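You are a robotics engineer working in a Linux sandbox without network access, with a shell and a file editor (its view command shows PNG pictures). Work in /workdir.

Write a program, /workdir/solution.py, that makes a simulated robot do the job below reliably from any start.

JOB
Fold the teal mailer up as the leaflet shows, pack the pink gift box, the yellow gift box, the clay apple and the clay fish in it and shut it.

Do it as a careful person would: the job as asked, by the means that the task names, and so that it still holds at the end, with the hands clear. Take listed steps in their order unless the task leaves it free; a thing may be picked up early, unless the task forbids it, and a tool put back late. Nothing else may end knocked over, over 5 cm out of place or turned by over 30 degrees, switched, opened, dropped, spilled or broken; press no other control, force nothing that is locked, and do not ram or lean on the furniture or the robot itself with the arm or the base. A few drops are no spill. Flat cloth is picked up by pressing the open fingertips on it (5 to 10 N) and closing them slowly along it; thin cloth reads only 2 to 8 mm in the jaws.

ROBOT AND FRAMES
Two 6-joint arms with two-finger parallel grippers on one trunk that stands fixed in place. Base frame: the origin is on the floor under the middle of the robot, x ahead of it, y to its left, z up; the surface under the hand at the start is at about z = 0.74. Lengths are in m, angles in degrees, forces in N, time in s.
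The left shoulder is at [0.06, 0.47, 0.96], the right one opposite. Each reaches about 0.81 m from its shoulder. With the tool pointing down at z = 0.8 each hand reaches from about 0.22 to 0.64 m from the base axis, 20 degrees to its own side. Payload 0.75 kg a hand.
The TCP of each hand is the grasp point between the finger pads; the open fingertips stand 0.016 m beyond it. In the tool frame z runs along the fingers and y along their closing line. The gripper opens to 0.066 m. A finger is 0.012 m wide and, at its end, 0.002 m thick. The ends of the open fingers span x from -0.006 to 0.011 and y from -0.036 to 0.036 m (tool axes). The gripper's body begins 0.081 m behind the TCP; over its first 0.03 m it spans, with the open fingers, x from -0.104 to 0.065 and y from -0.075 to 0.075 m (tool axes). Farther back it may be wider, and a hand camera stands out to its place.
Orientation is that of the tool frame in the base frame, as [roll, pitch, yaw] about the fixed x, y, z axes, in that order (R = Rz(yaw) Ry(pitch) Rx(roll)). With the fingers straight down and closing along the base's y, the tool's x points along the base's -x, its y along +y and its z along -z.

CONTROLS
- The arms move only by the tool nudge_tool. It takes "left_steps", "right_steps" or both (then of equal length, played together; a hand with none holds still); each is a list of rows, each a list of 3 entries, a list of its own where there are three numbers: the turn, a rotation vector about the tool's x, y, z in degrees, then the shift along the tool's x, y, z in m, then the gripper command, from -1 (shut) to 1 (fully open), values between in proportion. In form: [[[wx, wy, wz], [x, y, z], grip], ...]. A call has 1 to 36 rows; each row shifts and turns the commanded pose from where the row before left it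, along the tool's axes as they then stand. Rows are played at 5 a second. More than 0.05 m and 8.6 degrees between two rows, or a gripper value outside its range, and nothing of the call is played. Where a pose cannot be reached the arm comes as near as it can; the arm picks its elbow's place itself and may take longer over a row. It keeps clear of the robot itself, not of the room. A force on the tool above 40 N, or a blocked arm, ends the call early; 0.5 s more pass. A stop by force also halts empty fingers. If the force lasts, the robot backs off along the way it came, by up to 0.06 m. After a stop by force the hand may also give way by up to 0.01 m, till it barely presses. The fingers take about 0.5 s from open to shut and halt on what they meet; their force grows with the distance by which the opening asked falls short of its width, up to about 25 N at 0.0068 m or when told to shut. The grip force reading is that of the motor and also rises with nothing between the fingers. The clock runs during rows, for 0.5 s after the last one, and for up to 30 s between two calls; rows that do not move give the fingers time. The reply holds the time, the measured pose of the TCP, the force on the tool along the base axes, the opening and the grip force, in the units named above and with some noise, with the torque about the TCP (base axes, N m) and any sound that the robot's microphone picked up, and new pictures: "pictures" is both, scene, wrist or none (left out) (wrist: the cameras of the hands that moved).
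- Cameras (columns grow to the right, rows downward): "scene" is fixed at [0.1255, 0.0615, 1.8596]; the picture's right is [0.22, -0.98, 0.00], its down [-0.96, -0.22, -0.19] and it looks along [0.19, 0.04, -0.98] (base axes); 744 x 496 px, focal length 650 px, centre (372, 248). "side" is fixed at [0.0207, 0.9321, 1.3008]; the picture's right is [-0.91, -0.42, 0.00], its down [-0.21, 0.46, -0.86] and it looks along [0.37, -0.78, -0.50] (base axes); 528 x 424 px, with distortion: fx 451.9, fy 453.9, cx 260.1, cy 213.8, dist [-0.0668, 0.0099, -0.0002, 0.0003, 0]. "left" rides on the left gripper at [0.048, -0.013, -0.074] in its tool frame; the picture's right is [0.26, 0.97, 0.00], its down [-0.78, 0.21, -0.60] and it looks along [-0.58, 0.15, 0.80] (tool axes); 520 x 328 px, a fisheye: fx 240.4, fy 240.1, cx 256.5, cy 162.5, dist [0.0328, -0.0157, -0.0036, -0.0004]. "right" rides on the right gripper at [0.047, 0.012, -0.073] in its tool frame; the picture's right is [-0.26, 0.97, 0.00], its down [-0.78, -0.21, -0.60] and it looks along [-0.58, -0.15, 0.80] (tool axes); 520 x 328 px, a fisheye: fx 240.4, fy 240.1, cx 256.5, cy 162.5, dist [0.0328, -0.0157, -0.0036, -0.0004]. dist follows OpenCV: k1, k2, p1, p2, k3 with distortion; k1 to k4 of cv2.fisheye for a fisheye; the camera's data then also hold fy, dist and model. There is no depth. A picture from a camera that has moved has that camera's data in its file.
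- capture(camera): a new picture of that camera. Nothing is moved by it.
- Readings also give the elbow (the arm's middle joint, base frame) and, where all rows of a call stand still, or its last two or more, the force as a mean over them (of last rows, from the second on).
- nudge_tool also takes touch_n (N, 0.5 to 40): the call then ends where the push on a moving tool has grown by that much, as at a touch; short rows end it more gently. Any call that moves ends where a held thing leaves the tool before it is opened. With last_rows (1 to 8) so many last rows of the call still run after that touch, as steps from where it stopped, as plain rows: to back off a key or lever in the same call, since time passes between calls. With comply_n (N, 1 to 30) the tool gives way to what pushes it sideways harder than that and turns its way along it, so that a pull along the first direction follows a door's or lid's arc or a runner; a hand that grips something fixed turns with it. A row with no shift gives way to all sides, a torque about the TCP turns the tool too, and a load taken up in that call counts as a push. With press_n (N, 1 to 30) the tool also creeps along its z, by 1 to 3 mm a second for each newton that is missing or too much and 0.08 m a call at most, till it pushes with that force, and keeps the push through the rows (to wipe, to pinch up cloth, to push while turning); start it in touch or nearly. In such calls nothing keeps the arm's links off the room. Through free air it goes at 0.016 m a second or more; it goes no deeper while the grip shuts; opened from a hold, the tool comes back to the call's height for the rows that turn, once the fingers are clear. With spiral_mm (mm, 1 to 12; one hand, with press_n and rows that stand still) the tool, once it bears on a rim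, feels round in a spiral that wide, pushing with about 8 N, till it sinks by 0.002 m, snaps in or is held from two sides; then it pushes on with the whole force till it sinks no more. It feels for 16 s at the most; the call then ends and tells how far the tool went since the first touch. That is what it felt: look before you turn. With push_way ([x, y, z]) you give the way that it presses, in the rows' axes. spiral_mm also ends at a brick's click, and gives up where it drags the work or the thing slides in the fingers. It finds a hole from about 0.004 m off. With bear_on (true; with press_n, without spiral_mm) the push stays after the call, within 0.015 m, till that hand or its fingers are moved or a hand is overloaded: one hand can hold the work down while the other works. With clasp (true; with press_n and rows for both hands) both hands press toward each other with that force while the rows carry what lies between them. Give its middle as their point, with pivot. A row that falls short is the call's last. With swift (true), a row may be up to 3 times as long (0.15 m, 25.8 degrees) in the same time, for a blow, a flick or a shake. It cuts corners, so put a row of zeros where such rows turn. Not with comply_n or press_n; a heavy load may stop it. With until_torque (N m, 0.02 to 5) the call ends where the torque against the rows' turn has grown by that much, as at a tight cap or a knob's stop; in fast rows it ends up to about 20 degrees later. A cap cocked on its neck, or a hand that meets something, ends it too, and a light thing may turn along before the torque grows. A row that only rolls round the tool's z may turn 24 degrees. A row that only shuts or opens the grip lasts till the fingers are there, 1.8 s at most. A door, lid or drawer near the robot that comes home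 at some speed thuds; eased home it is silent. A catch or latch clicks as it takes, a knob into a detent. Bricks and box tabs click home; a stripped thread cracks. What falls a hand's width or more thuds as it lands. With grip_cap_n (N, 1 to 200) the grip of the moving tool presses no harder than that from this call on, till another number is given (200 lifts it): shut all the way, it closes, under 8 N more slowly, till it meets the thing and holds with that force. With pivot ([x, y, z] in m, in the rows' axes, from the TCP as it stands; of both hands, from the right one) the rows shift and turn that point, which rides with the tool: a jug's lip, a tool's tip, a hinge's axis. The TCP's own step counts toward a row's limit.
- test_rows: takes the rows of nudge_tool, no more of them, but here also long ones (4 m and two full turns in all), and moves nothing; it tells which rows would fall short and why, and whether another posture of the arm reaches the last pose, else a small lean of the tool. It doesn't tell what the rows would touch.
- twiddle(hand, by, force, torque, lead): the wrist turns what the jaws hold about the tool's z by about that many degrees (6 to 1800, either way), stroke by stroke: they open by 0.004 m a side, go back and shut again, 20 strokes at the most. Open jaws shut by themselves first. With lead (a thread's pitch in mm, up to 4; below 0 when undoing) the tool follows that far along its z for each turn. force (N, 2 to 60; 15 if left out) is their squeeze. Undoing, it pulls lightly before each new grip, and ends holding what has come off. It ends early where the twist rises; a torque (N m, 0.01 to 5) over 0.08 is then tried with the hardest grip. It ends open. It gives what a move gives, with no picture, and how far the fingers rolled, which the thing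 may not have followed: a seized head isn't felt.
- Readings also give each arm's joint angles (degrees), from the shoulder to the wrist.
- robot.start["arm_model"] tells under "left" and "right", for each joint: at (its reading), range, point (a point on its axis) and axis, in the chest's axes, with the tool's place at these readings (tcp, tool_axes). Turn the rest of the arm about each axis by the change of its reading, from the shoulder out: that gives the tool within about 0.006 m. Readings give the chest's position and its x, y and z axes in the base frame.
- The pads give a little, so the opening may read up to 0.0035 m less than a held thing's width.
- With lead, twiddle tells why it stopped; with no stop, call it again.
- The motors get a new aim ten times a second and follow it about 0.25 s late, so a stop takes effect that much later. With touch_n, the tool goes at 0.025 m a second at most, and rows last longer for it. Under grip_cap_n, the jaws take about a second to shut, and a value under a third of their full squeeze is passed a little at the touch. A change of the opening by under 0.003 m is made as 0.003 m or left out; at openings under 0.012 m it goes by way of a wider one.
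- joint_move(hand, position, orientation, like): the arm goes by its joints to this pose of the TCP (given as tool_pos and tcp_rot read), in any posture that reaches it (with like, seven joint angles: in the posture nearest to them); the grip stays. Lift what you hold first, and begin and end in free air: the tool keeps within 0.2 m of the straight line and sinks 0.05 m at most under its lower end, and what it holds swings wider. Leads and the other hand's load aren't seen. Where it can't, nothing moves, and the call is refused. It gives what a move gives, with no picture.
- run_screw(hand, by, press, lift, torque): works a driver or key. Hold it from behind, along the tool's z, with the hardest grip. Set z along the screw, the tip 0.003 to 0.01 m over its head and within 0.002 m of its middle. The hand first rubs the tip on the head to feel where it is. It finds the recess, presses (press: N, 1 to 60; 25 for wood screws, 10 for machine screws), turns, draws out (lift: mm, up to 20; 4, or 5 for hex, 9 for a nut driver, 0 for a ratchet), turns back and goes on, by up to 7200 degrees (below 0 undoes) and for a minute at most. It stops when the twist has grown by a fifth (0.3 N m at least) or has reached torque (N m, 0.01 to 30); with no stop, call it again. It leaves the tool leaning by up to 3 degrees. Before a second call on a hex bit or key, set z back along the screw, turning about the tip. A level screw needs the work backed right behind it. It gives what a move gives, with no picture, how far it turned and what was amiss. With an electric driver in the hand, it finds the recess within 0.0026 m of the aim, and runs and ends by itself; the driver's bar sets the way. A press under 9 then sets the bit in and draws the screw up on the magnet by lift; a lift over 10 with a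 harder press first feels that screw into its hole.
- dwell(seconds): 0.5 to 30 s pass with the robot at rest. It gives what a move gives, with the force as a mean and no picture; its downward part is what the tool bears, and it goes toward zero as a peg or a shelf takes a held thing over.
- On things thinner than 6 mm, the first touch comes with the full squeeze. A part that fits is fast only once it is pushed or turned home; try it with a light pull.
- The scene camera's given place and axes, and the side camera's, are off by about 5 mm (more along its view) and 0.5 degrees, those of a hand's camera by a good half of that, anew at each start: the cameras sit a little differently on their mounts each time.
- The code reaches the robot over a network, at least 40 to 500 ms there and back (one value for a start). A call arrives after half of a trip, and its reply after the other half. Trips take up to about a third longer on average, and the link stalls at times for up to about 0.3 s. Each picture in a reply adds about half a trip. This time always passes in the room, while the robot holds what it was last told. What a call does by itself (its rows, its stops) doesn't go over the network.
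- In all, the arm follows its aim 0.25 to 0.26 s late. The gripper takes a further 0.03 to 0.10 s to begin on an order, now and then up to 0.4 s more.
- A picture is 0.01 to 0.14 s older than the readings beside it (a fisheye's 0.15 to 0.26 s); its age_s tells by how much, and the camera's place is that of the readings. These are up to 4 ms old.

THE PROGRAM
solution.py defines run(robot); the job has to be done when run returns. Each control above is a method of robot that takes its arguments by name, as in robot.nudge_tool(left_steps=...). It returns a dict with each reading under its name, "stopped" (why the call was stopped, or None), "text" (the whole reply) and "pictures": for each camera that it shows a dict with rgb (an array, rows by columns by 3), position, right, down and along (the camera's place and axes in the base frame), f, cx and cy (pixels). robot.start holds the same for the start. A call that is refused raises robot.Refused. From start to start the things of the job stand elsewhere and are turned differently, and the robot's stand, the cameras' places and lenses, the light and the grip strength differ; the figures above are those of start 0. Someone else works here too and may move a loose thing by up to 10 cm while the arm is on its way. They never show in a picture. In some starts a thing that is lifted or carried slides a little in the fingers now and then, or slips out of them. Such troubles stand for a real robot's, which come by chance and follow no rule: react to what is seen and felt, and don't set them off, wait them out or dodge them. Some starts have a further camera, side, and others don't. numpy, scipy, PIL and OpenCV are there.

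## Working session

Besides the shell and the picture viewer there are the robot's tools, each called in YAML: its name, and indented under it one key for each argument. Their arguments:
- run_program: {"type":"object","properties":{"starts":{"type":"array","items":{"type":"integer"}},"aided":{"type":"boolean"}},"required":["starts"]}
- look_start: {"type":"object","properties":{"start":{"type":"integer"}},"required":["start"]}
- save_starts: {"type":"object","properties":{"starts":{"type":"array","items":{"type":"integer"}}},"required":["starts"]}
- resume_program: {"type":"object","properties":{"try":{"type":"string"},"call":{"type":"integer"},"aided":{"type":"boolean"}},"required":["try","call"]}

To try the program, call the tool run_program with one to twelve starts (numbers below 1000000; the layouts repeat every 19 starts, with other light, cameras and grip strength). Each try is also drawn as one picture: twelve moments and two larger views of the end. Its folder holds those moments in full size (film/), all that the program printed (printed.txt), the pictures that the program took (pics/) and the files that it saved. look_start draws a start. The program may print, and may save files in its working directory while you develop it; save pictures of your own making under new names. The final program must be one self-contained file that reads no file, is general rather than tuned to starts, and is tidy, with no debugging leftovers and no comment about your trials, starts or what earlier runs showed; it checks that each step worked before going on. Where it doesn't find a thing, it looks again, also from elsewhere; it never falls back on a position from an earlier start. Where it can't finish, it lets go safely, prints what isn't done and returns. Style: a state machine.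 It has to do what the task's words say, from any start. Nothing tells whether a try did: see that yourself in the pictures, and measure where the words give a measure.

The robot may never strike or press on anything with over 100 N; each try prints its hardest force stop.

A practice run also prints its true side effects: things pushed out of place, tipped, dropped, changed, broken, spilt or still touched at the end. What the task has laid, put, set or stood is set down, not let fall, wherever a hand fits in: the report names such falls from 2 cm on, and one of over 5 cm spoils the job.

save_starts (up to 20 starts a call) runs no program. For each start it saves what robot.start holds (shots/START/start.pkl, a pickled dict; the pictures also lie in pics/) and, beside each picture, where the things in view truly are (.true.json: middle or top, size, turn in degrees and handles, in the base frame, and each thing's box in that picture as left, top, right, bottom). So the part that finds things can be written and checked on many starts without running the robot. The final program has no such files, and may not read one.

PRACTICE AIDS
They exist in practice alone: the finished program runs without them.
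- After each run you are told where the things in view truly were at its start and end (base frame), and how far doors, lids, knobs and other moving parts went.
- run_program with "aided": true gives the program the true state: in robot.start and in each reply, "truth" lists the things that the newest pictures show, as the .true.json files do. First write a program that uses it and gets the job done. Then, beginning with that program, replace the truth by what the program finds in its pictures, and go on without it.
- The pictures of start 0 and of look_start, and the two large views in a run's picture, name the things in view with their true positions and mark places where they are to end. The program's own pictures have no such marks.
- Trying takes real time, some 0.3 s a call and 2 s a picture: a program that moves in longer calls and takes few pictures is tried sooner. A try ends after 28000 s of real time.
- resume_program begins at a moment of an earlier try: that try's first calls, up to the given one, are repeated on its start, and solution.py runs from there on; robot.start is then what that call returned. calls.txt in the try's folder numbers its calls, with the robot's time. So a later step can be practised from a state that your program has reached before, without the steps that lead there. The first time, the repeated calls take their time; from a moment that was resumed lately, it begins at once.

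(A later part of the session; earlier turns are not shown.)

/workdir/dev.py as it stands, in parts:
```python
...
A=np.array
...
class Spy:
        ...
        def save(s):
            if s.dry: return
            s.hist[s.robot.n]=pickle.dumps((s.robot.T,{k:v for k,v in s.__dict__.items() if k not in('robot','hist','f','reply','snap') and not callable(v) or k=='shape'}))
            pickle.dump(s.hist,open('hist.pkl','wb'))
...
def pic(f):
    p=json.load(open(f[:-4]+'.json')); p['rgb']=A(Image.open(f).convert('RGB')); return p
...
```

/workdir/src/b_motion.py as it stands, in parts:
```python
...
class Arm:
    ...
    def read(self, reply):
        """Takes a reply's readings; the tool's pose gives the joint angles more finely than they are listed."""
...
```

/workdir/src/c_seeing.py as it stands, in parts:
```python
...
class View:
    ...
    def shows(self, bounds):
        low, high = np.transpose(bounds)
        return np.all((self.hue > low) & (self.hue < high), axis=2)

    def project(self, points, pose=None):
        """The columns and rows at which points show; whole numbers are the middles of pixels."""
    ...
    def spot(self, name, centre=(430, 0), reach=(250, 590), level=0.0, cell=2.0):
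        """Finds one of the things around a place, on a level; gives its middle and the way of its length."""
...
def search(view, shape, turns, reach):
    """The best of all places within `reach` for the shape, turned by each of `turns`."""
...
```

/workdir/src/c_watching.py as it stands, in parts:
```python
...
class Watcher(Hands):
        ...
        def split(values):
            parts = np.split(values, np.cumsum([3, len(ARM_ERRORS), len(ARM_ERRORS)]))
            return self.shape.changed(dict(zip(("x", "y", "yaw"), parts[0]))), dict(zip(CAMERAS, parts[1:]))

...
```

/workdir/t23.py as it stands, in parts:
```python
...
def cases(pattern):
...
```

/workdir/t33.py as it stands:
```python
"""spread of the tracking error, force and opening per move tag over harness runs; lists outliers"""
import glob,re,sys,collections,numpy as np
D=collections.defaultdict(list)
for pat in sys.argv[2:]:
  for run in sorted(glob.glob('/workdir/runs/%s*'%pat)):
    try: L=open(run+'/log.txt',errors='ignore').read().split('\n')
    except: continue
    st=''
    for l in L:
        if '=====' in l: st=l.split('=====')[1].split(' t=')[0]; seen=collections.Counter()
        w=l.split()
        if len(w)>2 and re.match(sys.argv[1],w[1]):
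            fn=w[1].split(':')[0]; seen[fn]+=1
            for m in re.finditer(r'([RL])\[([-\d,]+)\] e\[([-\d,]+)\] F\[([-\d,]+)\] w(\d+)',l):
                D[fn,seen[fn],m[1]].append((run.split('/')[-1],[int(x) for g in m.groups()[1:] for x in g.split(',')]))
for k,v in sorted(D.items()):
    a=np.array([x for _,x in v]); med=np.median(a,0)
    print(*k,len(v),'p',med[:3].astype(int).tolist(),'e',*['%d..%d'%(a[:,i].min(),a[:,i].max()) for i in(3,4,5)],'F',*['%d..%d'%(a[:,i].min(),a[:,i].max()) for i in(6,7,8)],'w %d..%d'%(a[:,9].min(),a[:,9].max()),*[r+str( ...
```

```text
truly, at the start (base frame, m): teal mailer middle [0.373, 0.16, 0.741], turned -148.0 degrees; pink gift box middle [0.254, -0.17, 0.749], turned -65.0 degrees; teal mailer inside top [0.375, 0.156, 0.743], turned -148.0 degrees; yellow gift box middle [0.418, -0.205, 0.749], turned 73.0 degrees; clay apple middle [0.268, 0.448, 0.749], turned 15.0 degrees; clay fish middle [0.536, 0.398, 0.75], turned -1.0 degrees; teal mailer right back ear middle [0.32, 0.025, 0.741], turned to 0.0 degrees (shut 90.0, open 0.0); teal mailer right wall top middle [0.241, 0.078, 0.741], turned to 0.0 degrees (shut 90.0, open 0.0); teal mailer right outer wall middle [0.269, 0.095, 0.741], turned to -0.0 degrees (shut 90.0, open 0.0); teal mailer right inner wall middle [0.213, 0.061, 0.741], turned to 0.0 degrees (shut 90.0, open 0.0); teal mailer right lid wing middle [0.377, -0.045, 0.741], turned to 0.0 degrees (shut 90.0, open 0.0); teal mailer back wall middle [0.42, 0.084, 0.741], turned to -0.0 degrees (shut 90.0, open 0.0); teal mailer right front ear middle [0.229, 0.173, 0.741], turned to -0.0 degrees (shut 90.0, open 0.0); teal mailer lid middle [0.465, 0.01, 0.741], turned to -0.0 degrees (shut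 90.0, open 0.0); teal mailer tuck flap middle [0.509, -0.061, 0.741], turned to -0.0 degrees (shut 90.0, open 0.0); teal mailer front wall middle [0.327, 0.235, 0.741], turned to 0.0 degrees (shut 90.0, open 0.0)
truly, at the end (base frame, m): teal mailer middle [0.419, -0.007, 0.741], turned -84.0 degrees; pink gift box middle [0.451, -0.036, 0.752], turned 6.0 degrees; teal mailer inside top [0.423, -0.006, 0.743], turned -84.0 degrees; yellow gift box middle [0.404, -0.034, 0.752], turned -176.0 degrees; clay apple middle [0.45, 0.032, 0.752], turned -151.0 degrees; clay fish middle [0.403, 0.031, 0.753], turned -87.0 degrees; teal mailer left wall top middle [0.41, 0.083, 0.801], turned to 88.4 degrees (shut 90.0, open 0.0); teal mailer right wall top middle [0.428, -0.096, 0.8], turned to 90.9 degrees (shut 90.0, open 0.0); teal mailer left outer wall middle [0.41, 0.086, 0.771], turned to 89.5 degrees (shut 90.0, open 0.0); teal mailer right front ear middle [0.395, -0.1, 0.77], turned to 89.5 degrees (shut 90.0, open 0.0); teal mailer left front ear middle [0.377, 0.08, 0.77], turned to 89.5 degrees (shut 90.0, open 0.0); teal mailer left inner wall middle [0.411, 0.079, 0.772], turned to 90.9 degrees (shut 90.0, open 0.0); teal mailer right outer wall middle [0.428, -0.1, 0.771], turned to 89.6 degrees (shut 90.0, open 0.0); teal mailer left lid wing middle [0.412, 0.07, 0.777], turned to 103.2 degrees (shut 90.0, open 0.0); teal mailer left back ear middle [0.442, 0.086, 0.769], turned to 89.5 degrees (shut 90.0, open 0.0); teal mailer right inner wall middle [0.428, -0.093, 0.771], turned to 89.1 degrees (shut 90.0, open 0.0)
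truly, parts that move: teal mailer right back ear turns from 90 (shut) to 0 (open) degrees: 0 at the start, -1.1 to 138.2 on the way, 89.5 at the end; teal mailer right wall top turns from 90 (shut) to 0 (open) degrees: 0 at the start, 0 to 110.3 on the way, 90.9 at the end; teal mailer right outer wall turns from 90 (shut) to 0 (open) degrees: -0 at the start, -0 to 89.9 on the way, 89.6 at the end; teal mailer right inner wall turns from 90 (shut) to 0 (open) degrees: 0 at the start, -0.1 to 108.6 on the way, 89.1 at the end; teal mailer right lid wing turns from 90 (shut) to 0 (open) degrees: 0 at the start, -16.5 to 172 on the way, 102.6 at the end; teal mailer back wall turns from 90 (shut) to 0 (open) degrees: -0 at the start, -0.3 to 91.3 on the way, 91 at the end; teal mailer right front ear turns from 90 (shut) to 0 (open) degrees: -0 at the start, -0.1 to 144.8 on the way, 89.5 at the end; teal mailer lid turns from 90 (shut) to 0 (open) degrees: -0 at the start, -24.6 to 91.4 on the way, 91.4 at the end

start 308: the program ran to its end; ended at 1418 s after 574 calls; force stops 0; side effects: none; picture: runs/095_start308/film.png
truly, at the start (base frame, m): teal mailer middle [0.306, 0.055, 0.741], turned -96.0 degrees; pink gift box middle [0.261, -0.273, 0.749], turned -41.0 degrees; teal mailer inside top [0.31, 0.054, 0.743], turned -96.0 degrees; yellow gift box middle [0.495, -0.156, 0.749], turned 20.0 degrees; clay apple middle [0.255, 0.459, 0.749], turned -113.0 degrees; clay fish middle [0.429, 0.359, 0.75], turned 60.0 degrees; teal mailer right outer wall middle [0.294, -0.068, 0.741], turned to -0.0 degrees (shut 90.0, open 0.0); teal mailer right wall top middle [0.29, -0.101, 0.741], turned to 0.0 degrees (shut 90.0, open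 0.0); teal mailer right inner wall middle [0.287, -0.133, 0.741], turned to 0.0 degrees (shut 90.0, open 0.0); teal mailer right front ear middle [0.208, -0.052, 0.741], turned to -0.0 degrees (shut 90.0, open 0.0); teal mailer right back ear middle [0.381, -0.07, 0.741], turned to 0.0 degrees (shut 90.0, open 0.0); teal mailer front wall middle [0.218, 0.063, 0.741], turned to 0.0 degrees (shut 90.0, open 0.0); teal mailer left inner wall middle [0.325, 0.242, 0.741], turned to 0.0 degrees (shut 90.0, open 0.0); teal mailer left wall top middle [0.322, 0.21, 0.741], turned to 0.0 degrees (shut 90.0, open 0.0); teal mailer back wall middle [0.394, 0.046, 0.741], turned to -0.0 degrees (shut 90.0, open 0.0); teal mailer left outer wall middle [0.318, 0.177, 0.741], turned to -0.0 degrees (shut 90.0, open 0.0)
truly, at the end (base frame, m): teal mailer middle [0.381, -0.002, 0.741], turned -80.0 degrees; pink gift box middle [0.416, -0.032, 0.752], turned 10.0 degrees; teal mailer inside top [0.385, -0.002, 0.743], turned -80.0 degrees; yellow gift box middle [0.37, -0.033, 0.752], turned 11.0 degrees; clay apple middle [0.408, 0.036, 0.752], turned 77.0 degrees; clay fish middle [0.36, 0.033, 0.753], turned -83.0 degrees; teal mailer left wall top middle [0.365, 0.086, 0.801], turned to 86.7 degrees (shut 90.0, open 0.0); teal mailer right wall top middle [0.396, -0.091, 0.8], turned to 94.1 degrees (shut 90.0, open 0.0); teal mailer left outer wall middle [0.365, 0.09, 0.771], turned to 89.5 degrees (shut 90.0, open 0.0); teal mailer left back ear middle [0.397, 0.092, 0.769], turned to 89.5 degrees (shut 90.0, open 0.0); teal mailer left inner wall middle [0.366, 0.083, 0.772], turned to 92.6 degrees (shut 90.0, open 0.0); teal mailer right front ear middle [0.363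, -0.097, 0.77], turned to 89.5 degrees (shut 90.0, open 0.0); teal mailer left lid wing middle [0.368, 0.074, 0.777], turned to 103.2 degrees (shut 90.0, open 0.0); teal mailer right outer wall middle [0.397, -0.095, 0.771], turned to 89.6 degrees (shut 90.0, open 0.0); teal mailer left front ear middle [0.333, 0.081, 0.77], turned to 89.5 degrees (shut 90.0, open 0.0); teal mailer right inner wall middle [0.395, -0.088, 0.771], turned to 85.6 degrees (shut 90.0, open 0.0)
truly, parts that move: teal mailer right outer wall turns from 90 (shut) to 0 (open) degrees: -0 at the start, -0 to 90.4 on the way, 89.6 at the end; teal mailer right wall top turns from 90 (shut) to 0 (open) degrees: 0 at the start, 0 to 112.4 on the way, 94.1 at the end; teal mailer right inner wall turns from 90 (shut) to 0 (open) degrees: 0 at the start, 0 to 107 on the way, 85.6 at the end; teal mailer right front ear turns from 90 (shut) to 0 (open) degrees: -0 at the start, -0 to 146.7 on the way, 89.5 at the end; teal mailer right back ear turns from 90 (shut) to 0 (open) degrees: 0 at the start, -1.2 to 148.6 on the way, 89.5 at the end; teal mailer front wall turns from 90 (shut) to 0 (open) degrees: 0 at the start, 0 to 128.8 on the way, 89.4 at the end; teal mailer left inner wall turns from 90 (shut) to 0 (open) degrees: 0 at the start, 0 to 109.5 on the way, 92.6 at the end; teal mailer left wall top turns from 90 (shut) to 0 (open) degrees: 0 at the start, 0 to 98.8 on the way, 86.7 at the end

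start 309: the program ran to its end; ended at 1431 s after 575 calls; force stops 0; side effects: none; picture: runs/095_start309/film.png
truly, at the start (base frame, m): teal mailer middle [0.337, 0.062, 0.741], turned -95.0 degrees; pink gift box middle [0.441, -0.215, 0.749], turned 115.0 degrees; teal mailer inside top [0.341, 0.062, 0.743], turned -95.0 degrees; yellow gift box middle [0.326, -0.275, 0.749], turned -135.0 degrees; clay apple middle [0.236, 0.359, 0.749], turned 95.0 degrees; clay fish middle [0.346, 0.36, 0.75], turned -124.0 degrees; teal mailer right outer wall middle [0.326, -0.06, 0.741], turned to -0.0 degrees (shut 90.0, open 0.0); teal mailer right wall top middle [0.323, -0.093, 0.741], turned to 0.0 degrees (shut 90.0, open 0.0); teal mailer left outer wall middle [0.347, 0.185, 0.741], turned to -0.0 degrees (shut 90.0, open 0.0); teal mailer left wall top middle [0.35, 0.218, 0.741], turned to 0.0 degrees (shut 90.0, open 0.0); teal mailer right inner wall middle [0.321, -0.125, 0.741], turned to 0.0 degrees (shut 90.0, open 0.0); teal mailer left inner wall middle [0.353, 0.25, 0.741], turned to 0.0 degrees (shut 90.0, open 0.0); teal mailer right back ear middle [0.414, -0.061, 0.741], turned to 0.0 degrees (shut 90.0, open 0.0); teal mailer left back ear middle [0.433, 0.171, 0.741], turned to 0.0 degrees (shut 90.0, open 0.0); teal mailer right front ear middle [0.24, -0.046, 0.741], turned to -0.0 degrees (shut 90.0, open 0.0); teal mailer left front ear middle [0.26, 0.185, 0.741], turned to -0.0 degrees (shut 90.0, open 0.0)
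truly, at the end (base frame, m): teal mailer middle [0.403, 0.003, 0.741], turned -82.0 degrees; pink gift box middle [0.439, -0.022, 0.752], turned -171.0 degrees; teal mailer inside top [0.407, 0.004, 0.743], turned -82.0 degrees; yellow gift box middle [0.393, -0.025, 0.752], turned 7.0 degrees; clay apple middle [0.428, 0.044, 0.752], turned -81.0 degrees; clay fish middle [0.382, 0.04, 0.753], turned 94.0 degrees; teal mailer left wall top middle [0.39, 0.092, 0.801], turned to 88.4 degrees (shut 90.0, open 0.0); teal mailer right wall top middle [0.416, -0.086, 0.8], turned to 93.1 degrees (shut 90.0, open 0.0); teal mailer left outer wall middle [0.389, 0.096, 0.771], turned to 89.5 degrees (shut 90.0, open 0.0); teal mailer left inner wall middle [0.391, 0.089, 0.772], turned to 90.9 degrees (shut 90.0, open 0.0); teal mailer right front ear middle [0.383, -0.091, 0.77], turned to 89.5 degrees (shut 90.0, open 0.0); teal mailer left front ear middle [0.357, 0.087, 0.77], turned to 89.5 degrees (shut 90.0, open 0.0); teal mailer left back ear middle [0.422, 0.097, 0.769], turned to 89.5 degrees (shut 90.0, open 0.0); teal mailer left lid wing middle [0.392, 0.079, 0.777], turned to 103.2 degrees (shut 90.0, open 0.0); teal mailer right outer wall middle [0.417, -0.089, 0.771], turned to 89.5 degrees (shut 90.0, open 0.0); teal mailer right inner wall middle [0.416, -0.082, 0.771], turned to 86.2 degrees (shut 90.0, open 0.0)
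truly, parts that move: teal mailer right outer wall turns from 90 (shut) to 0 (open) degrees: -0 at the start, -0 to 90.4 on the way, 89.5 at the end; teal mailer right wall top turns from 90 (shut) to 0 (open) degrees: 0 at the start, 0 to 108.8 on the way, 93.1 at the end; teal mailer left outer wall turns from 90 (shut) to 0 (open) degrees: -0 at the start, -0 to 90.4 on the way, 89.5 at the end; teal mailer left wall top turns from 90 (shut) to 0 (open) degrees: 0 at the start, 0 to 98.4 on the way, 88.4 at the end; teal mailer right inner wall turns from 90 (shut) to 0 (open) degrees: 0 at the start, 0 to 107.3 on the way, 86.2 at the end; teal mailer left inner wall turns from 90 (shut) to 0 (open) degrees: 0 at the start, 0 to 109.4 on the way, 90.9 at the end; teal mailer right back ear turns from 90 (shut) to 0 (open) degrees: 0 at the start, -1.2 to 150.2 on the way, 89.5 at the end; teal mailer left back ear turns from 90 (shut) to 0 (open) degrees: 0 at the start, -6.6 to 147.1 on the way, 89.5 at the end

start 310: the program ran to its end; ended at 186 s after 113 calls; force stops 0; side effects: none; picture: runs/095_start310/film.png
truly, at the start (base frame, m): teal mailer middle [0.36, 0.018, 0.741], turned -139.0 degrees; pink gift box middle [0.324, -0.384, 0.749], turned 55.0 degrees; teal mailer inside top [0.362, 0.015, 0.743], turned -139.0 degrees; yellow gift box middle [0.267, -0.26, 0.749], turned 118.0 degrees; clay apple middle [0.24, 0.298, 0.749], turned 139.0 degrees; clay fish middle [0.27, 0.205, 0.75], turned -94.0 degrees; teal mailer right lid wing middle [0.397, -0.183, 0.741], turned to 0.0 degrees (shut 90.0, open 0.0); teal mailer front wall middle [0.302, 0.085, 0.741], turned to 0.0 degrees (shut 90.0, open 0.0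); teal mailer left front ear middle [0.39, 0.16, 0.741], turned to -0.0 degrees (shut 90.0, open 0.0); teal mailer right back ear middle [0.329, -0.123, 0.741], turned to 0.0 degrees (shut 90.0, open 0.0); teal mailer lid middle [0.475, -0.114, 0.741], turned to -0.0 degrees (shut 90.0, open 0.0); teal mailer tuck flap middle [0.529, -0.177, 0.741], turned to -0.0 degrees (shut 90.0, open 0.0); teal mailer left outer wall middle [0.453, 0.099, 0.741], turned to -0.0 degrees (shut 90.0, open 0.0); teal mailer back wall middle [0.418, -0.048, 0.741], turned to -0.0 degrees (shut 90.0, open 0.0); teal mailer left wall top middle [0.478, 0.121, 0.741], turned to 0.0 degrees (shut 90.0, open 0.0); teal mailer right front ear middle [0.215, 0.008, 0.741], turned to -0.0 degrees (shut 90.0, open 0.0)
truly, at the end (base frame, m): teal mailer middle [0.36, 0.018, 0.741], turned -139.0 degrees; pink gift box middle [0.324, -0.384, 0.749], turned 55.0 degrees; teal mailer inside top [0.362, 0.015, 0.743], turned -139.0 degrees; yellow gift box middle [0.267, -0.26, 0.749], turned 118.0 degrees; clay apple middle [0.323, 0.411, 0.749], turned 158.0 degrees; clay fish middle [0.27, 0.205, 0.75], turned -94.0 degrees; blue peg middle [0.26, -0.73, 0.748], turned 5.0 degrees; tub middle [0.42, -0.76, 0.762], turned -90.0 degrees; teal mailer right lid wing middle [0.397, -0.183, 0.741], turned to 0.0 degrees (shut 90.0, open 0.0); red peg middle [0.26, -0.79, 0.748], turned -2.0 degrees; teal mailer left front ear middle [0.39, 0.16, 0.741], turned to -0.0 degrees (shut 90.0, open 0.0); teal mailer right back ear middle [0.329, -0.123, 0.741], turned to 0.0 degrees (shut 90.0, open 0.0); white tray middle [0.35, 0.84, 0.755], turned -90.0 degrees
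truly, parts that move: teal mailer right lid wing turns from 90 (shut) to 0 (open) degrees: 0 at the start, 0 to 0 on the way, 0 at the end; teal mailer front wall turns from 90 (shut) to 0 (open) degrees: 0 at the start, 0 to 0 on the way, 0 at the end; teal mailer left front ear turns from 90 (shut) to 0 (open) degrees: -0 at the start, -0 to -0 on the way, -0 at the end; teal mailer right back ear turns from 90 (shut) to 0 (open) degrees: 0 at the start, 0 to 0 on the way, 0 at the end; teal mailer lid turns from 90 (shut) to 0 (open) degrees: -0 at the start, -0 to -0 on the way, -0 at the end; teal mailer tuck flap turns from 90 (shut) to 0 (open) degrees: -0 at the start, -0 to -0 on the way, -0 at the end; teal mailer left outer wall turns from 90 (shut) to 0 (open) degrees: -0 at the start, -0 to -0 on the way, -0 at the end; teal mailer back wall turns from 90 (shut) to 0 (open) degrees: -0 at the start, -0 to -0 on the way, -0 at the end
```

```bash
cd /workdir; ./so 095 | cut -c1-700; grep -vE "TRUE|gauge|survey" runs/095_start310/log.txt | cut -c1-170 | head -64
```

```text
start264 DONE cal 0.99 mis 0.05
start300 DONE cal 0.99 mis 0.05 <park : the pink gift box is not in the fingers> 43:find_things#2 60:park pink#2 <park : stopped in row 7 (right hand): the held thing left the tool> 79:find_things#3 81:park pink#3
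start301 DONE cal 0.98 mis 0.05 <park : the clay fish is not in the fingers> 43:find_things#2
start302 DONE cal 0.99 mis 0.04
start303 DONE cal 0.99 mis 0.06
start304 DONE cal 0.98 mis 0.05
start305 DONE cal 0.99 mis 0.04
start306 DONE cal 0.98 mis 0.14
start307 DONE cal 0.99 mis 0.04 <raise_front : stopped in row 11 (left hand): the force on the tool passed its limit at 40 N (the readings are > 161:fetch_back 1#1 <fold_ears : stopped in row 10 (left hand): the held thing left the tool> 211:fetch_back 1#2 225:fold_ears 1#2 <fold_ears : stopped in row 10 (left hand): the held thing left the tool> 244:fetch_back 1#3 258:fold_ears 1#3 <fold_side : stopped in row 10 (right hand): the held thing left the tool> 354:fold_side -1#2 <fold_side : stopped in row 1 (right hand): the held thing left the tool> 374:fetch_back -1#1 <fetch_back : stopped in row 10 (right hand): the held thing left the tool> 389:fetch_back -1#2 403:fold_side -1#3
start308 DONE cal 0.99 mis 0.08 <pack : stopped in row 6 (right hand): the held thing left the tool> 394:find_things#2 396:pack pink#2
start309 DONE cal 0.98 mis 0.08 <park : stopped in row 9 (right hand): the held thing left the tool> 77:find_things#2
start310 NOT DONE cal 0.98 mis 0.0 <park : the yellow gift box is not where it was> 55:find_things#2 57:park yellow#2 <park : the yellow gift box is not where it was> 69:find_things#3 71:park yellow#3 <park : the yellow gift box is not where it was> 83:find_things#4 85:park yellow#4 <park : the yellow gift box is not where it was> 97:find_things#5 99:park yellow#5 <park : the yellow gift box is not where it was> 111:find_things#6 113:park yellow#6 <    raise Trouble(f"{state[0]} did not work")> <dev.Trouble: park did not work>
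26 CAL good 0.98 [360.4  18.6 740. ] -139.0 M[360, 18, 741] y-139 t0  [-1.6, -0.6, 0.4, 0.1, 0.1, 0.1, 0.3, 0.1, -0.2, -0.9, 0.0, 2.9, 0.4, 1.5, 1.0] [0.8, 0.6, -1.1, -0.
26 ===== ('find_things',) t=39
27 seek:140 R[479,310,242] e[-1,0,2] F[0,-1,1] w66 L[-478,309,241] e[2,-1,1] F[0,0,0] w66  
28 FOUND pink gift box ([326.0, -385.0], 143) ([324.0, -384.0, 749.0], 55)
28 FOUND yellow gift box ([268.0, -260.0], 27) ([267.0, -260.0, 749.0], 118)
28 FOUND clay apple ([240.0, 297.0], 131) ([240.0, 298.0, 749.0], 139)
28 FOUND clay fish ([268.0, 204.0], 177) ([270.0, 205.0, 750.0], -94)
28 ===== ('park', 'clay apple') t=46
29 hover:90 L[240,299,125] e[0,1,0] F[1,-1,-1] w66  
30 hover:91 L[238,299,69] e[-1,1,-1] F[-3,1,-2] w66  
32 pick:106 L[239,299,13] e[0,1,-1] F[-1,1,-1] w66  
33 pick:109 L[238,301,4] e[-1,3,0] F[-1,2,-3] w66  
34 pick:110 L[239,300,3] e[0,2,-1] F[0,-1,0] w41  
35 pick:113 L[240,299,43] e[1,1,1] F[-2,3,0] w41  
36 park:149 L[319,410,41] e[-1,0,-1] F[-2,0,-2] w41  
37 set_down:126 L[320,410,30] e[0,0,0] F[-1,1,-1] w41  
38 set_down:129 L[320,409,16] e[0,-1,0] F[4,0,-3] w41  
39 set_down:129 L[320,410,9] e[0,0,-1] F[0,-1,-3] w41  
40 set_down:129 L[320,411,3] e[0,1,-1] F[1,0,-4] w41  
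41 set_down:134 L[320,411,3] e[0,1,-1] F[2,0,-3] w52  
42 set_down:135 L[320,410,126] e[0,0,1] F[2,0,-1] w52  
43 FOUND clay apple ([322.0, 411.0], 153) ([323.0, 411.0, 749.0], 158)
43 ===== ('park', 'yellow gift box') t=75
44 hover:90 R[267,-261,124] e[-1,-1,-1] F[1,1,0] w66  
45 hover:91 R[267,-261,69] e[-1,-1,-1] F[1,1,-1] w66  
PRINT park was interrupted: the yellow gift box is not where it was
RECOVER
47 withdraw:120 R[266,-262,69] e[-1,0,0] F[0,0,-2] w66 L[320,409,126] e[0,0,0] F[2,0,-2] w66  
48 withdraw:126 R[265,-262,141] e[-2,-1,1] F[-4,-3,0] w66  
49 withdraw:126 R[265,-262,141] e[-2,-1,1] F[-3,-2,-1] w66  
50 withdraw:126 L[339,409,194] e[0,0,1] F[-2,1,0] w66  
51 withdraw:126 L[339,409,195] e[1,0,1] F[-2,0,0] w66  
52 recover:131 R[240,-29,179] e[0,1,-1] F[-1,1,-2] w66 L[-240,-28,180] e[0,2,0] F[1,5,-1] w66  
55 LOOK recover:131 360 19 -139.0  mis0.00 
55 ===== ('find_things',) t=92
56 seek:140 R[479,309,242] e[-1,-1,2] F[0,-3,0] w66 L[-479,312,242] e[1,2,2] F[0,3,2] w66  
57 FOUND yellow gift box ([268.0, -260.0], 27) ([267.0, -260.0, 749.0], 118)
57 ===== ('park', 'yellow gift box') t=97
58 hover:90 R[267,-261,123] e[-1,-1,-2] F[0,1,-1] w66  
59 hover:91 R[267,-261,69] e[-1,-1,-1] F[2,1,-4] w66  
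PRINT park was interrupted: the yellow gift box is not where it was
RECOVER
61 withdraw:120 R[267,-261,69] e[0,0,0] F[-1,0,-2] w66 L[311,477,241] e[0,-2,0] F[-3,-1,-1] w66  
62 withdraw:126 R[267,-261,139] e[0,-1,0] F[0,0,1] w66  
63 withdraw:126 R[267,-261,139] e[0,0,0] F[-2,-2,-2] w66  
64 withdraw:126 L[310,476,312] e[-1,-1,0] F[-3,0,-1] w66  
65 withdraw:126 L[310,476,312] e[-1,-1,0] F[-2,1,0] w66  
66 recover:131 R[240,-29,178] e[0,1,-2] F[-1,4,-2] w66 L[-241,-30,179] e[-1,0,-1] F[0,4,-1] w66  
69 LOOK recover:131 361 19 -139.0  mis0.00 
69 ===== ('find_things',) t=114
70 seek:140 R[480,309,243] e[0,-1,3] F[1,-1,3] w66 L[-478,310,240] e[2,0,0] F[0,-1,1] w66  
71 FOUND yellow gift box ([268.0, -260.0], 27) ([267.0, -260.0, 749.0], 118)
71 ===== ('park', 'yellow gift box') t=119
72 hover:90 R[266,-261,123] e[-2,-1,-2] F[2,2,-2] w66  
73 hover:91 R[267,-261,68] e[-1,-1,-2] F[1,1,-3] w66  
PRINT park was interrupted: the yellow gift box is not where it was
RECOVER
75 withdraw:120 R[268,-261,68] e[0,0,0] F[3,4,0] w66 L[310,477,240] e[0,-1,0] F[0,0,1] w66  
76 withdraw:126 R[267,-262,138] e[-1,-1,0] F[0,-1,2] w66  
77 withdraw:126 R[267,-262,138] e[-1,-1,0] F[-1,0,1] w66  
78 withdraw:126 L[308,476,311] e[-1,-1,1] F[-4,1,-3] w66  
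79 withdraw:126 L[309,475,310] e[-1,-2,0] F[-1,0,0] w66  
80 recover:131 R[241,-29,179] e[1,1,-1] F[-1,2,-1] w66 L[-241,-30,180] e[-1,0,0] F[0,2,-2] w66  
83 LOOK recover:131 361 19 -139.0  mis0.00 
```

```bash
cd /workdir && cat > t34.py <<'P'
exec(open('t23.py').read().split("if __name__")[0])
for run,n,f,name,v,t,inbox,d in cases('095_start310'):
    if 'yellow' not in name: continue
    c=A(t['centre'][:2])*1e3; print(n,f,v.spot(name,c,(140,140),cell=1.))
    p=pic(f); px=v.project(vec(*c,TABLE+19)).astype(int)
    m=v.shows(THINGS[name].hue)&~v.black
    cls=np.zeros_like(p['rgb']); cls[v.table]=(200,200,170); cls[v.teal]=(0,140,140); cls[v.dark]=(60,60,60); cls[m]=(255,220,0)
    Image.fromarray(np.hstack([p['rgb'],cls])).save('view/a.png'); break
P
python3 t34.py
```

```text
46 /workdir/runs/095_start310/pics/056_right.png None
```

View /workdir/view/a.png

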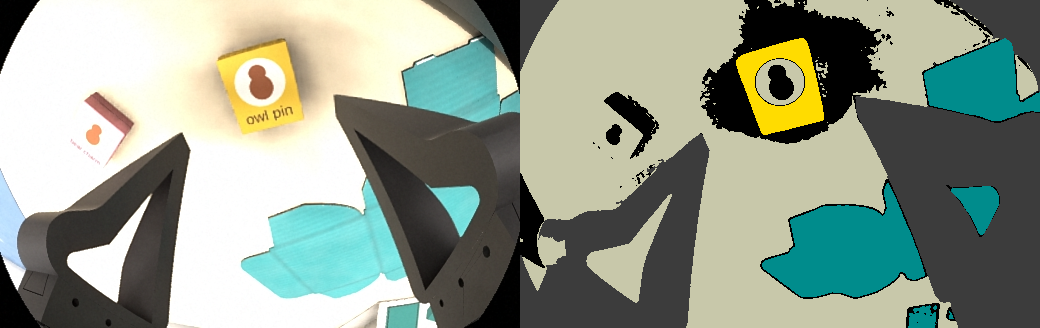

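```bash
cd /workdir && cat > t35.py <<'P'
"""share of clipped pixels in the hand cameras' hover pictures, per run"""
import glob,os,numpy as np
from PIL import Image
out=[]
for run in sorted(glob.glob('/workdir/runs/08[2456]_*')+glob.glob('/workdir/runs/09[15]_*')):
    o=[]
    for cam in('right','left','scene'):
        F=sorted(glob.glob(run+'/pics/*_%s.png'%cam))[:30:2]
        c=[np.mean(np.array(Image.open(f).convert('RGB')).min(2)>=250) for f in F]
        o.append('%s %.2f/%.2f'%(cam[0],np.median(c),max(c)) if max(c)>0.03 else '')
    if any(o): print(os.path.basename(run),*o)
P
python3 t35.py; grep -vE "TRUE|gauge|survey" runs/095_start307/log.txt | sed -n "/raise_front/,\$p" | grep -E "=====|LOOK|STOPPED|raise_fr|hold_down" | cut -c1-150 | head -40
```

```text
084_start18 r 0.00/0.03  
086_start21 r 0.03/0.14  
086_start27  l 0.03/0.09 
086_start29  l 0.01/0.05 
091_start242  l 0.04/0.31 
091_start247  l 0.08/0.22 
095_start305  l 0.00/0.12 
095_start310 r 0.26/0.38  
139 ===== ('raise_front',) t=347
140 raise_fron:189 R[242,-19,128] e[2,1,-2] F[-1,3,-1] w66 L[-242,-18,132] e[-2,2,2] F[2,2,-1] w27  
141 raise_fron:190 R[29,-94,71] e[5,-1,-4] F[2,-2,0] w66  
142 raise_fron:191 L[-10,16,102] e[2,-4,1] F[1,0,0] w27  
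143 raise_fron:191 R[28,-91,6] e[4,0,-2] F[2,-2,0] w66 L[-12,23,13] e[0,-3,-4] F[-1,-2,-1] w27  
144 raise_fron:191 L[-10,26,10] e[2,0,4] F[-4,-3,10] w26  
145 raise_fron:191 L[-10,26,9] e[0,0,-1] F[-3,-3,25] w26  
146 raise_fron:192 R[24,-53,42] e[0,-4,-4] F[-2,-5,-3] w27 L[-10,26,9] e[0,0,-1] F[-1,4,26] w27  
147 raise_fron:195 R[17,-20,34] e[0,0,0] F[-1,0,1] w26 ['stopped in row 11 (left hand): the force on the tool passed its limit at 40 N (the readings a
PRINT raise_front was interrupted: stopped in row 11 (left hand): the force on the tool passed its limit at 40 N (the readings are from after the stop
161 LOOK recover:131 430 5 -83.7 K=23 F=71 L=11 rw=7 mis0.01 
161 ===== ('fetch_back', 1) t=394
175 LOOK fetch_back:126 401 5 -89.7 K=23 F=70 L=11 rw=8 mis0.00 
175 ===== ('raise_back',) t=434
192 LOOK raise_back:213 401 5 -89.8 K=81 F=70 L=15 rw=7 mis0.00 
192 ===== ('fold_ears', 1) t=491
196 hold_wall:105 L[-45,-50,16] e[0,0,0] F[0,0,1] w11 ['stopped in row 10 (left hand): the held thing left the tool; the commanded pose is now the mea
211 LOOK recover:131 417 4 -92.3 K=75 F=71 lw=2 L=16 rw=8 mis0.00 
211 ===== ('fetch_back', 1) t=534
225 LOOK fetch_back:126 401 4 -90.0 K=74 F=70 L=14 rw=8 mis0.00 
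225 ===== ('fold_ears', 1) t=573
229 hold_wall:105 L[-45,-52,16] e[0,0,0] F[-3,-2,0] w11 ['stopped in row 10 (left hand): the held thing left the tool; the commanded pose is now the m
244 LOOK recover:131 415 4 -92.1 K=74 F=70 L=13 rw=7 mis0.00 
244 ===== ('fetch_back', 1) t=616
258 LOOK fetch_back:126 400 3 -90.3 K=73 F=70 L=13 rw=7 mis0.00 
258 ===== ('fold_ears', 1) t=656
283 LOOK fold_ears:232 402 4 -90.3 K=76 F=70 L=14 rbe=88 rfe=85 rw=8 mis0.00 
283 ===== ('fold_ears', -1) t=740
308 LOOK fold_ears:232 398 -3 -88.9 K=74 F=70 lbe=92 lfe=78 L=14 rbe=88 rfe=85 rw=8 mis0.00 
308 ===== ('bend_side', -1) t=827
335 LOOK bend_side:276 398 -2 -90.0 K=79 F=70 lbe=92 lfe=78 li=5 lo=40 lt=57 L=13 rbe=88 rfe=85 rw=7 mis0.00 
335 ===== ('fold_side', -1) t=905
339 hold_wall:105 R[44,-56,17] e[0,0,0] F[-2,2,1] w11 ['stopped in row 10 (right hand): the held thing left the tool; the commanded pose is now the me
354 LOOK recover:131 410 -1 -88.3 K=77 F=70 lbe=92 lfe=78 li=62 lo=41 lt=5 L=13 rbe=88 rfe=85 rw=8 mis0.00 
354 ===== ('fold_side', -1) t=948
359 hold_wall:106 R[47,-55,14] e[0,0,0] F[-1,2,2] w6 ['stopped in row 1 (right hand): the held thing left the tool; the commanded pose is now the meas
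374 LOOK recover:131 418 -3 -86.9 K=74 F=70 lbe=92 lfe=78 li=60 lo=41 lt=5 lw=2 L=14 rbe=88 rfe=85 rw=9 mis0.00 
374 ===== ('fetch_back', -1) t=991
378 hold_wall:105 R[50,-56,8] e[0,0,0] F[1,-1,1] w12 ['stopped in row 10 (right hand): the held thing left the tool; the commanded pose is now the mea
389 LOOK recover:131 427 -4 -85.2 K=75 F=71 lbe=92 lfe=78 li=60 lo=41 lt=5 L=12 rbe=88 rfe=85 rw=9 mis0.00 
```

```bash
cd /workdir && python3 - <<'P'
import glob,re,collections
D=collections.defaultdict(list)
for f in sorted(glob.glob('runs/08[246]_*/log.txt')+glob.glob('runs/09[15]_*/log.txt')):
    st=None
    for l in open(f,errors='ignore'):
        if '=====' in l: st=re.sub(r"<[^>]*>|[(),']| t=\d+",'',l.split('===== ')[1]).strip()
        if ' LOOK ' in l and 'recover' not in l:
            g=lambda k:int((re.search(r' %s=(-?\d+)'%k,l) or [0,0])[1])
            for k in {'crease_lid':['L'],'crease_front':['F'],'lift_lid':['K'],'raise_front':['F'],'raise_back':['K','F'],'fold_ears 1':['rbe','rfe','K','F'],'fold_ears -1':['lbe','lfe','K','F']}.get(st,[]): D[st,k].append(g(k))
for k,v in D.items(): v=sorted(v); print(*k,len(v),v[:5],v[len(v)//2],v[-3:])
P
python3 t33.py 'raise_fron' 082 084 086 091 095 | cut -c1-200; grep -A14 "147 raise_fron" runs/095_start307/log.txt | cut -c1-200 | tail -12; grep -B3 "139 =====" runs/095_start307/log.txt | cut -c1-200
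```

```text
crease_lid L 47 [5, 6, 7, 7, 8] 10 [13, 13, 13]
crease_front F 45 [13, 13, 14, 14, 14] 15 [16, 16, 16]
lift_lid K 45 [24, 24, 24, 24, 25] 26 [27, 28, 29]
raise_front F 44 [74, 74, 75, 75, 76] 83 [86, 86, 86]
raise_back K 45 [81, 81, 81, 81, 81] 82 [83, 84, 84]
raise_back F 45 [70, 70, 72, 72, 72] 80 [83, 83, 84]
fold_ears 1 rbe 46 [78, 88, 88, 89, 89] 94 [97, 97, 97]
fold_ears 1 rfe 46 [27, 79, 80, 81, 81] 86 [95, 95, 96]
fold_ears 1 K 46 [75, 75, 75, 75, 76] 77 [78, 78, 78]
fold_ears 1 F 46 [70, 74, 75, 75, 75] 83 [86, 87, 87]
fold_ears -1 lbe 45 [88, 90, 90, 90, 91] 94 [97, 98, 98]
fold_ears -1 lfe 45 [78, 78, 83, 83, 83] 86 [96, 96, 98]
fold_ears -1 K 45 [74, 75, 75, 76, 76] 77 [78, 78, 79]
fold_ears -1 F 45 [70, 74, 75, 75, 75] 82 [87, 87, 87]
raise_fron 1 L 45 p [-240, -18, 132] e -2..1 0..3 -2..5 F -2..2 -5..7 -4..2 w 27..28
raise_fron 1 R 45 p [241, -20, 129] e -1..3 -2..3 -3..1 F -3..1 -2..5 -3..0 w 64..66
raise_fron 2 R 45 p [27, -95, 73] e -2..8 -6..4 -5..2 F -4..7 -5..2 -2..1 w 64..66
raise_fron 3 L 45 p [-13, 19, 99] e -5..2 -4..1 -6..5 F -5..2 -6..2 -2..1 w 27..28 086_start28[2, -2, 5]
raise_fron 4 L 45 p [-13, 26, 15] e -6..2 -3..3 -6..3 F -2..4 -4..4 -3..0 w 27..28
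raise_fron 4 R 45 p [26, -91, 7] e -4..7 -5..2 -3..2 F -3..8 -5..2 -2..8 w 64..66
raise_fron 5 L 45 p [-11, 28, 10] e -3..3 -1..6 2..6 F -6..3 -6..3 6..12 w 26..29
raise_fron 6 L 45 p [-11, 27, 9] e -1..0 -1..0 -1..0 F -3..8 -4..8 18..26 w 26..29
raise_fron 7 L 45 p [-11, 27, 9] e -1..0 -1..0 -1..0 F -3..8 0..9 20..28 w 27..29
raise_fron 7 R 45 p [24, -52, 44] e -4..3 -7..-3 -5..1 F -3..2 -8..-2 -3..1 w 26..27
raise_fron 8 R 45 p [21, -17, 34] e -9..2 -18..0 0..6 F -1..11 -17..0 1..18 w 26..28 084_start12[-7, -16, 1] 084_start17[-6, -16, 3] 084_start18[-7, -15, 1] 091_start247[-5, -15, 1] 091_start262[-7, -
raise_fron 9 R 44 p [26, -68, 44] e -3..6 -3..5 -4..2 F -4..2 -2..4 -4..0 w 26..26
raise_fron 10 L 44 p [-239, -20, 130] e -2..3 -3..3 -2..4 F -1..2 -3..5 -2..3 w 27..29
raise_fron 10 R 44 p [240, -21, 132] e -3..3 -3..3 -1..5 F -2..2 -5..4 -1..3 w 26..26
raise_fron 11 L 44 p [-236, 83, 147] e -2..2 -3..1 -5..2 F -2..1 -11..5 -2..1 w 64..66
raise_fron 11 R 44 p [235, 84, 149] e -2..3 -4..0 -3..2 F -2..2 -10..10 -2..1 w 64..66
raise_fron 12 L 44 p [-240, -28, 180] e -2..1 0..3 -2..3 F 0..2 -3..6 -2..1 w 64..66
raise_fron 12 R 44 p [240, -28, 181] e -2..3 0..4 -1..3 F -2..1 -1..7 -2..2 w 64..66
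148 withdraw:120 R[378,-16,34] e[-1,0,0] F[2,2,-4] w40 L[426,13,12] e[-1,-2,2] F[4,-3,-3] w41  
149 withdraw:126 R[371,-57,95] e[0,0,5] F[1,2,-2] w40  
150 withdraw:126 R[372,-57,129] e[1,0,4] F[1,3,-1] w40  
151 withdraw:126 L[421,56,70] e[1,-2,4] F[4,-3,-3] w41  
152 withdraw:126 L[421,57,130] e[1,-1,5] F[6,-3,-2] w41  
153 recover:131 R[235,83,153] e[0,-2,3] F[1,-6,-1] w65 L[-235,84,150] e[0,-1,0] F[0,-1,0] w66  
158 recover:131 R[237,-26,182] e[-3,4,2] F[0,1,0] w65 L[-240,-30,181] e[0,0,1] F[-1,2,-2] w66  
161 LOOK recover:131 430 5 -83.7 K=23 F=71 L=11 rw=7 mis0.01 
      TRUE M[434, 3, 742] y-84 t0  t=394
161 ===== ('fetch_back', 1) t=394
162 hold_wall:102 L[-240,-21,130] e[0,-1,0] F[-2,-4,-3] w60  
163 hold_wall:103 L[-46,-63,100] e[0,2,0] F[-7,-5,-1] w60  
136 slide_blan:200 R[239,-29,183] e[-1,1,3] F[-2,2,1] w66 L[-238,-30,182] e[2,0,2] F[1,2,0] w66  
139 LOOK slide_blan:200 398 2 -88.0 K=24 F=13 L=11 rw=6 T=-2 mis0.00 
      TRUE M[402, 0, 742] y-88 t0  t=347
139 ===== ('raise_front',) t=347
```

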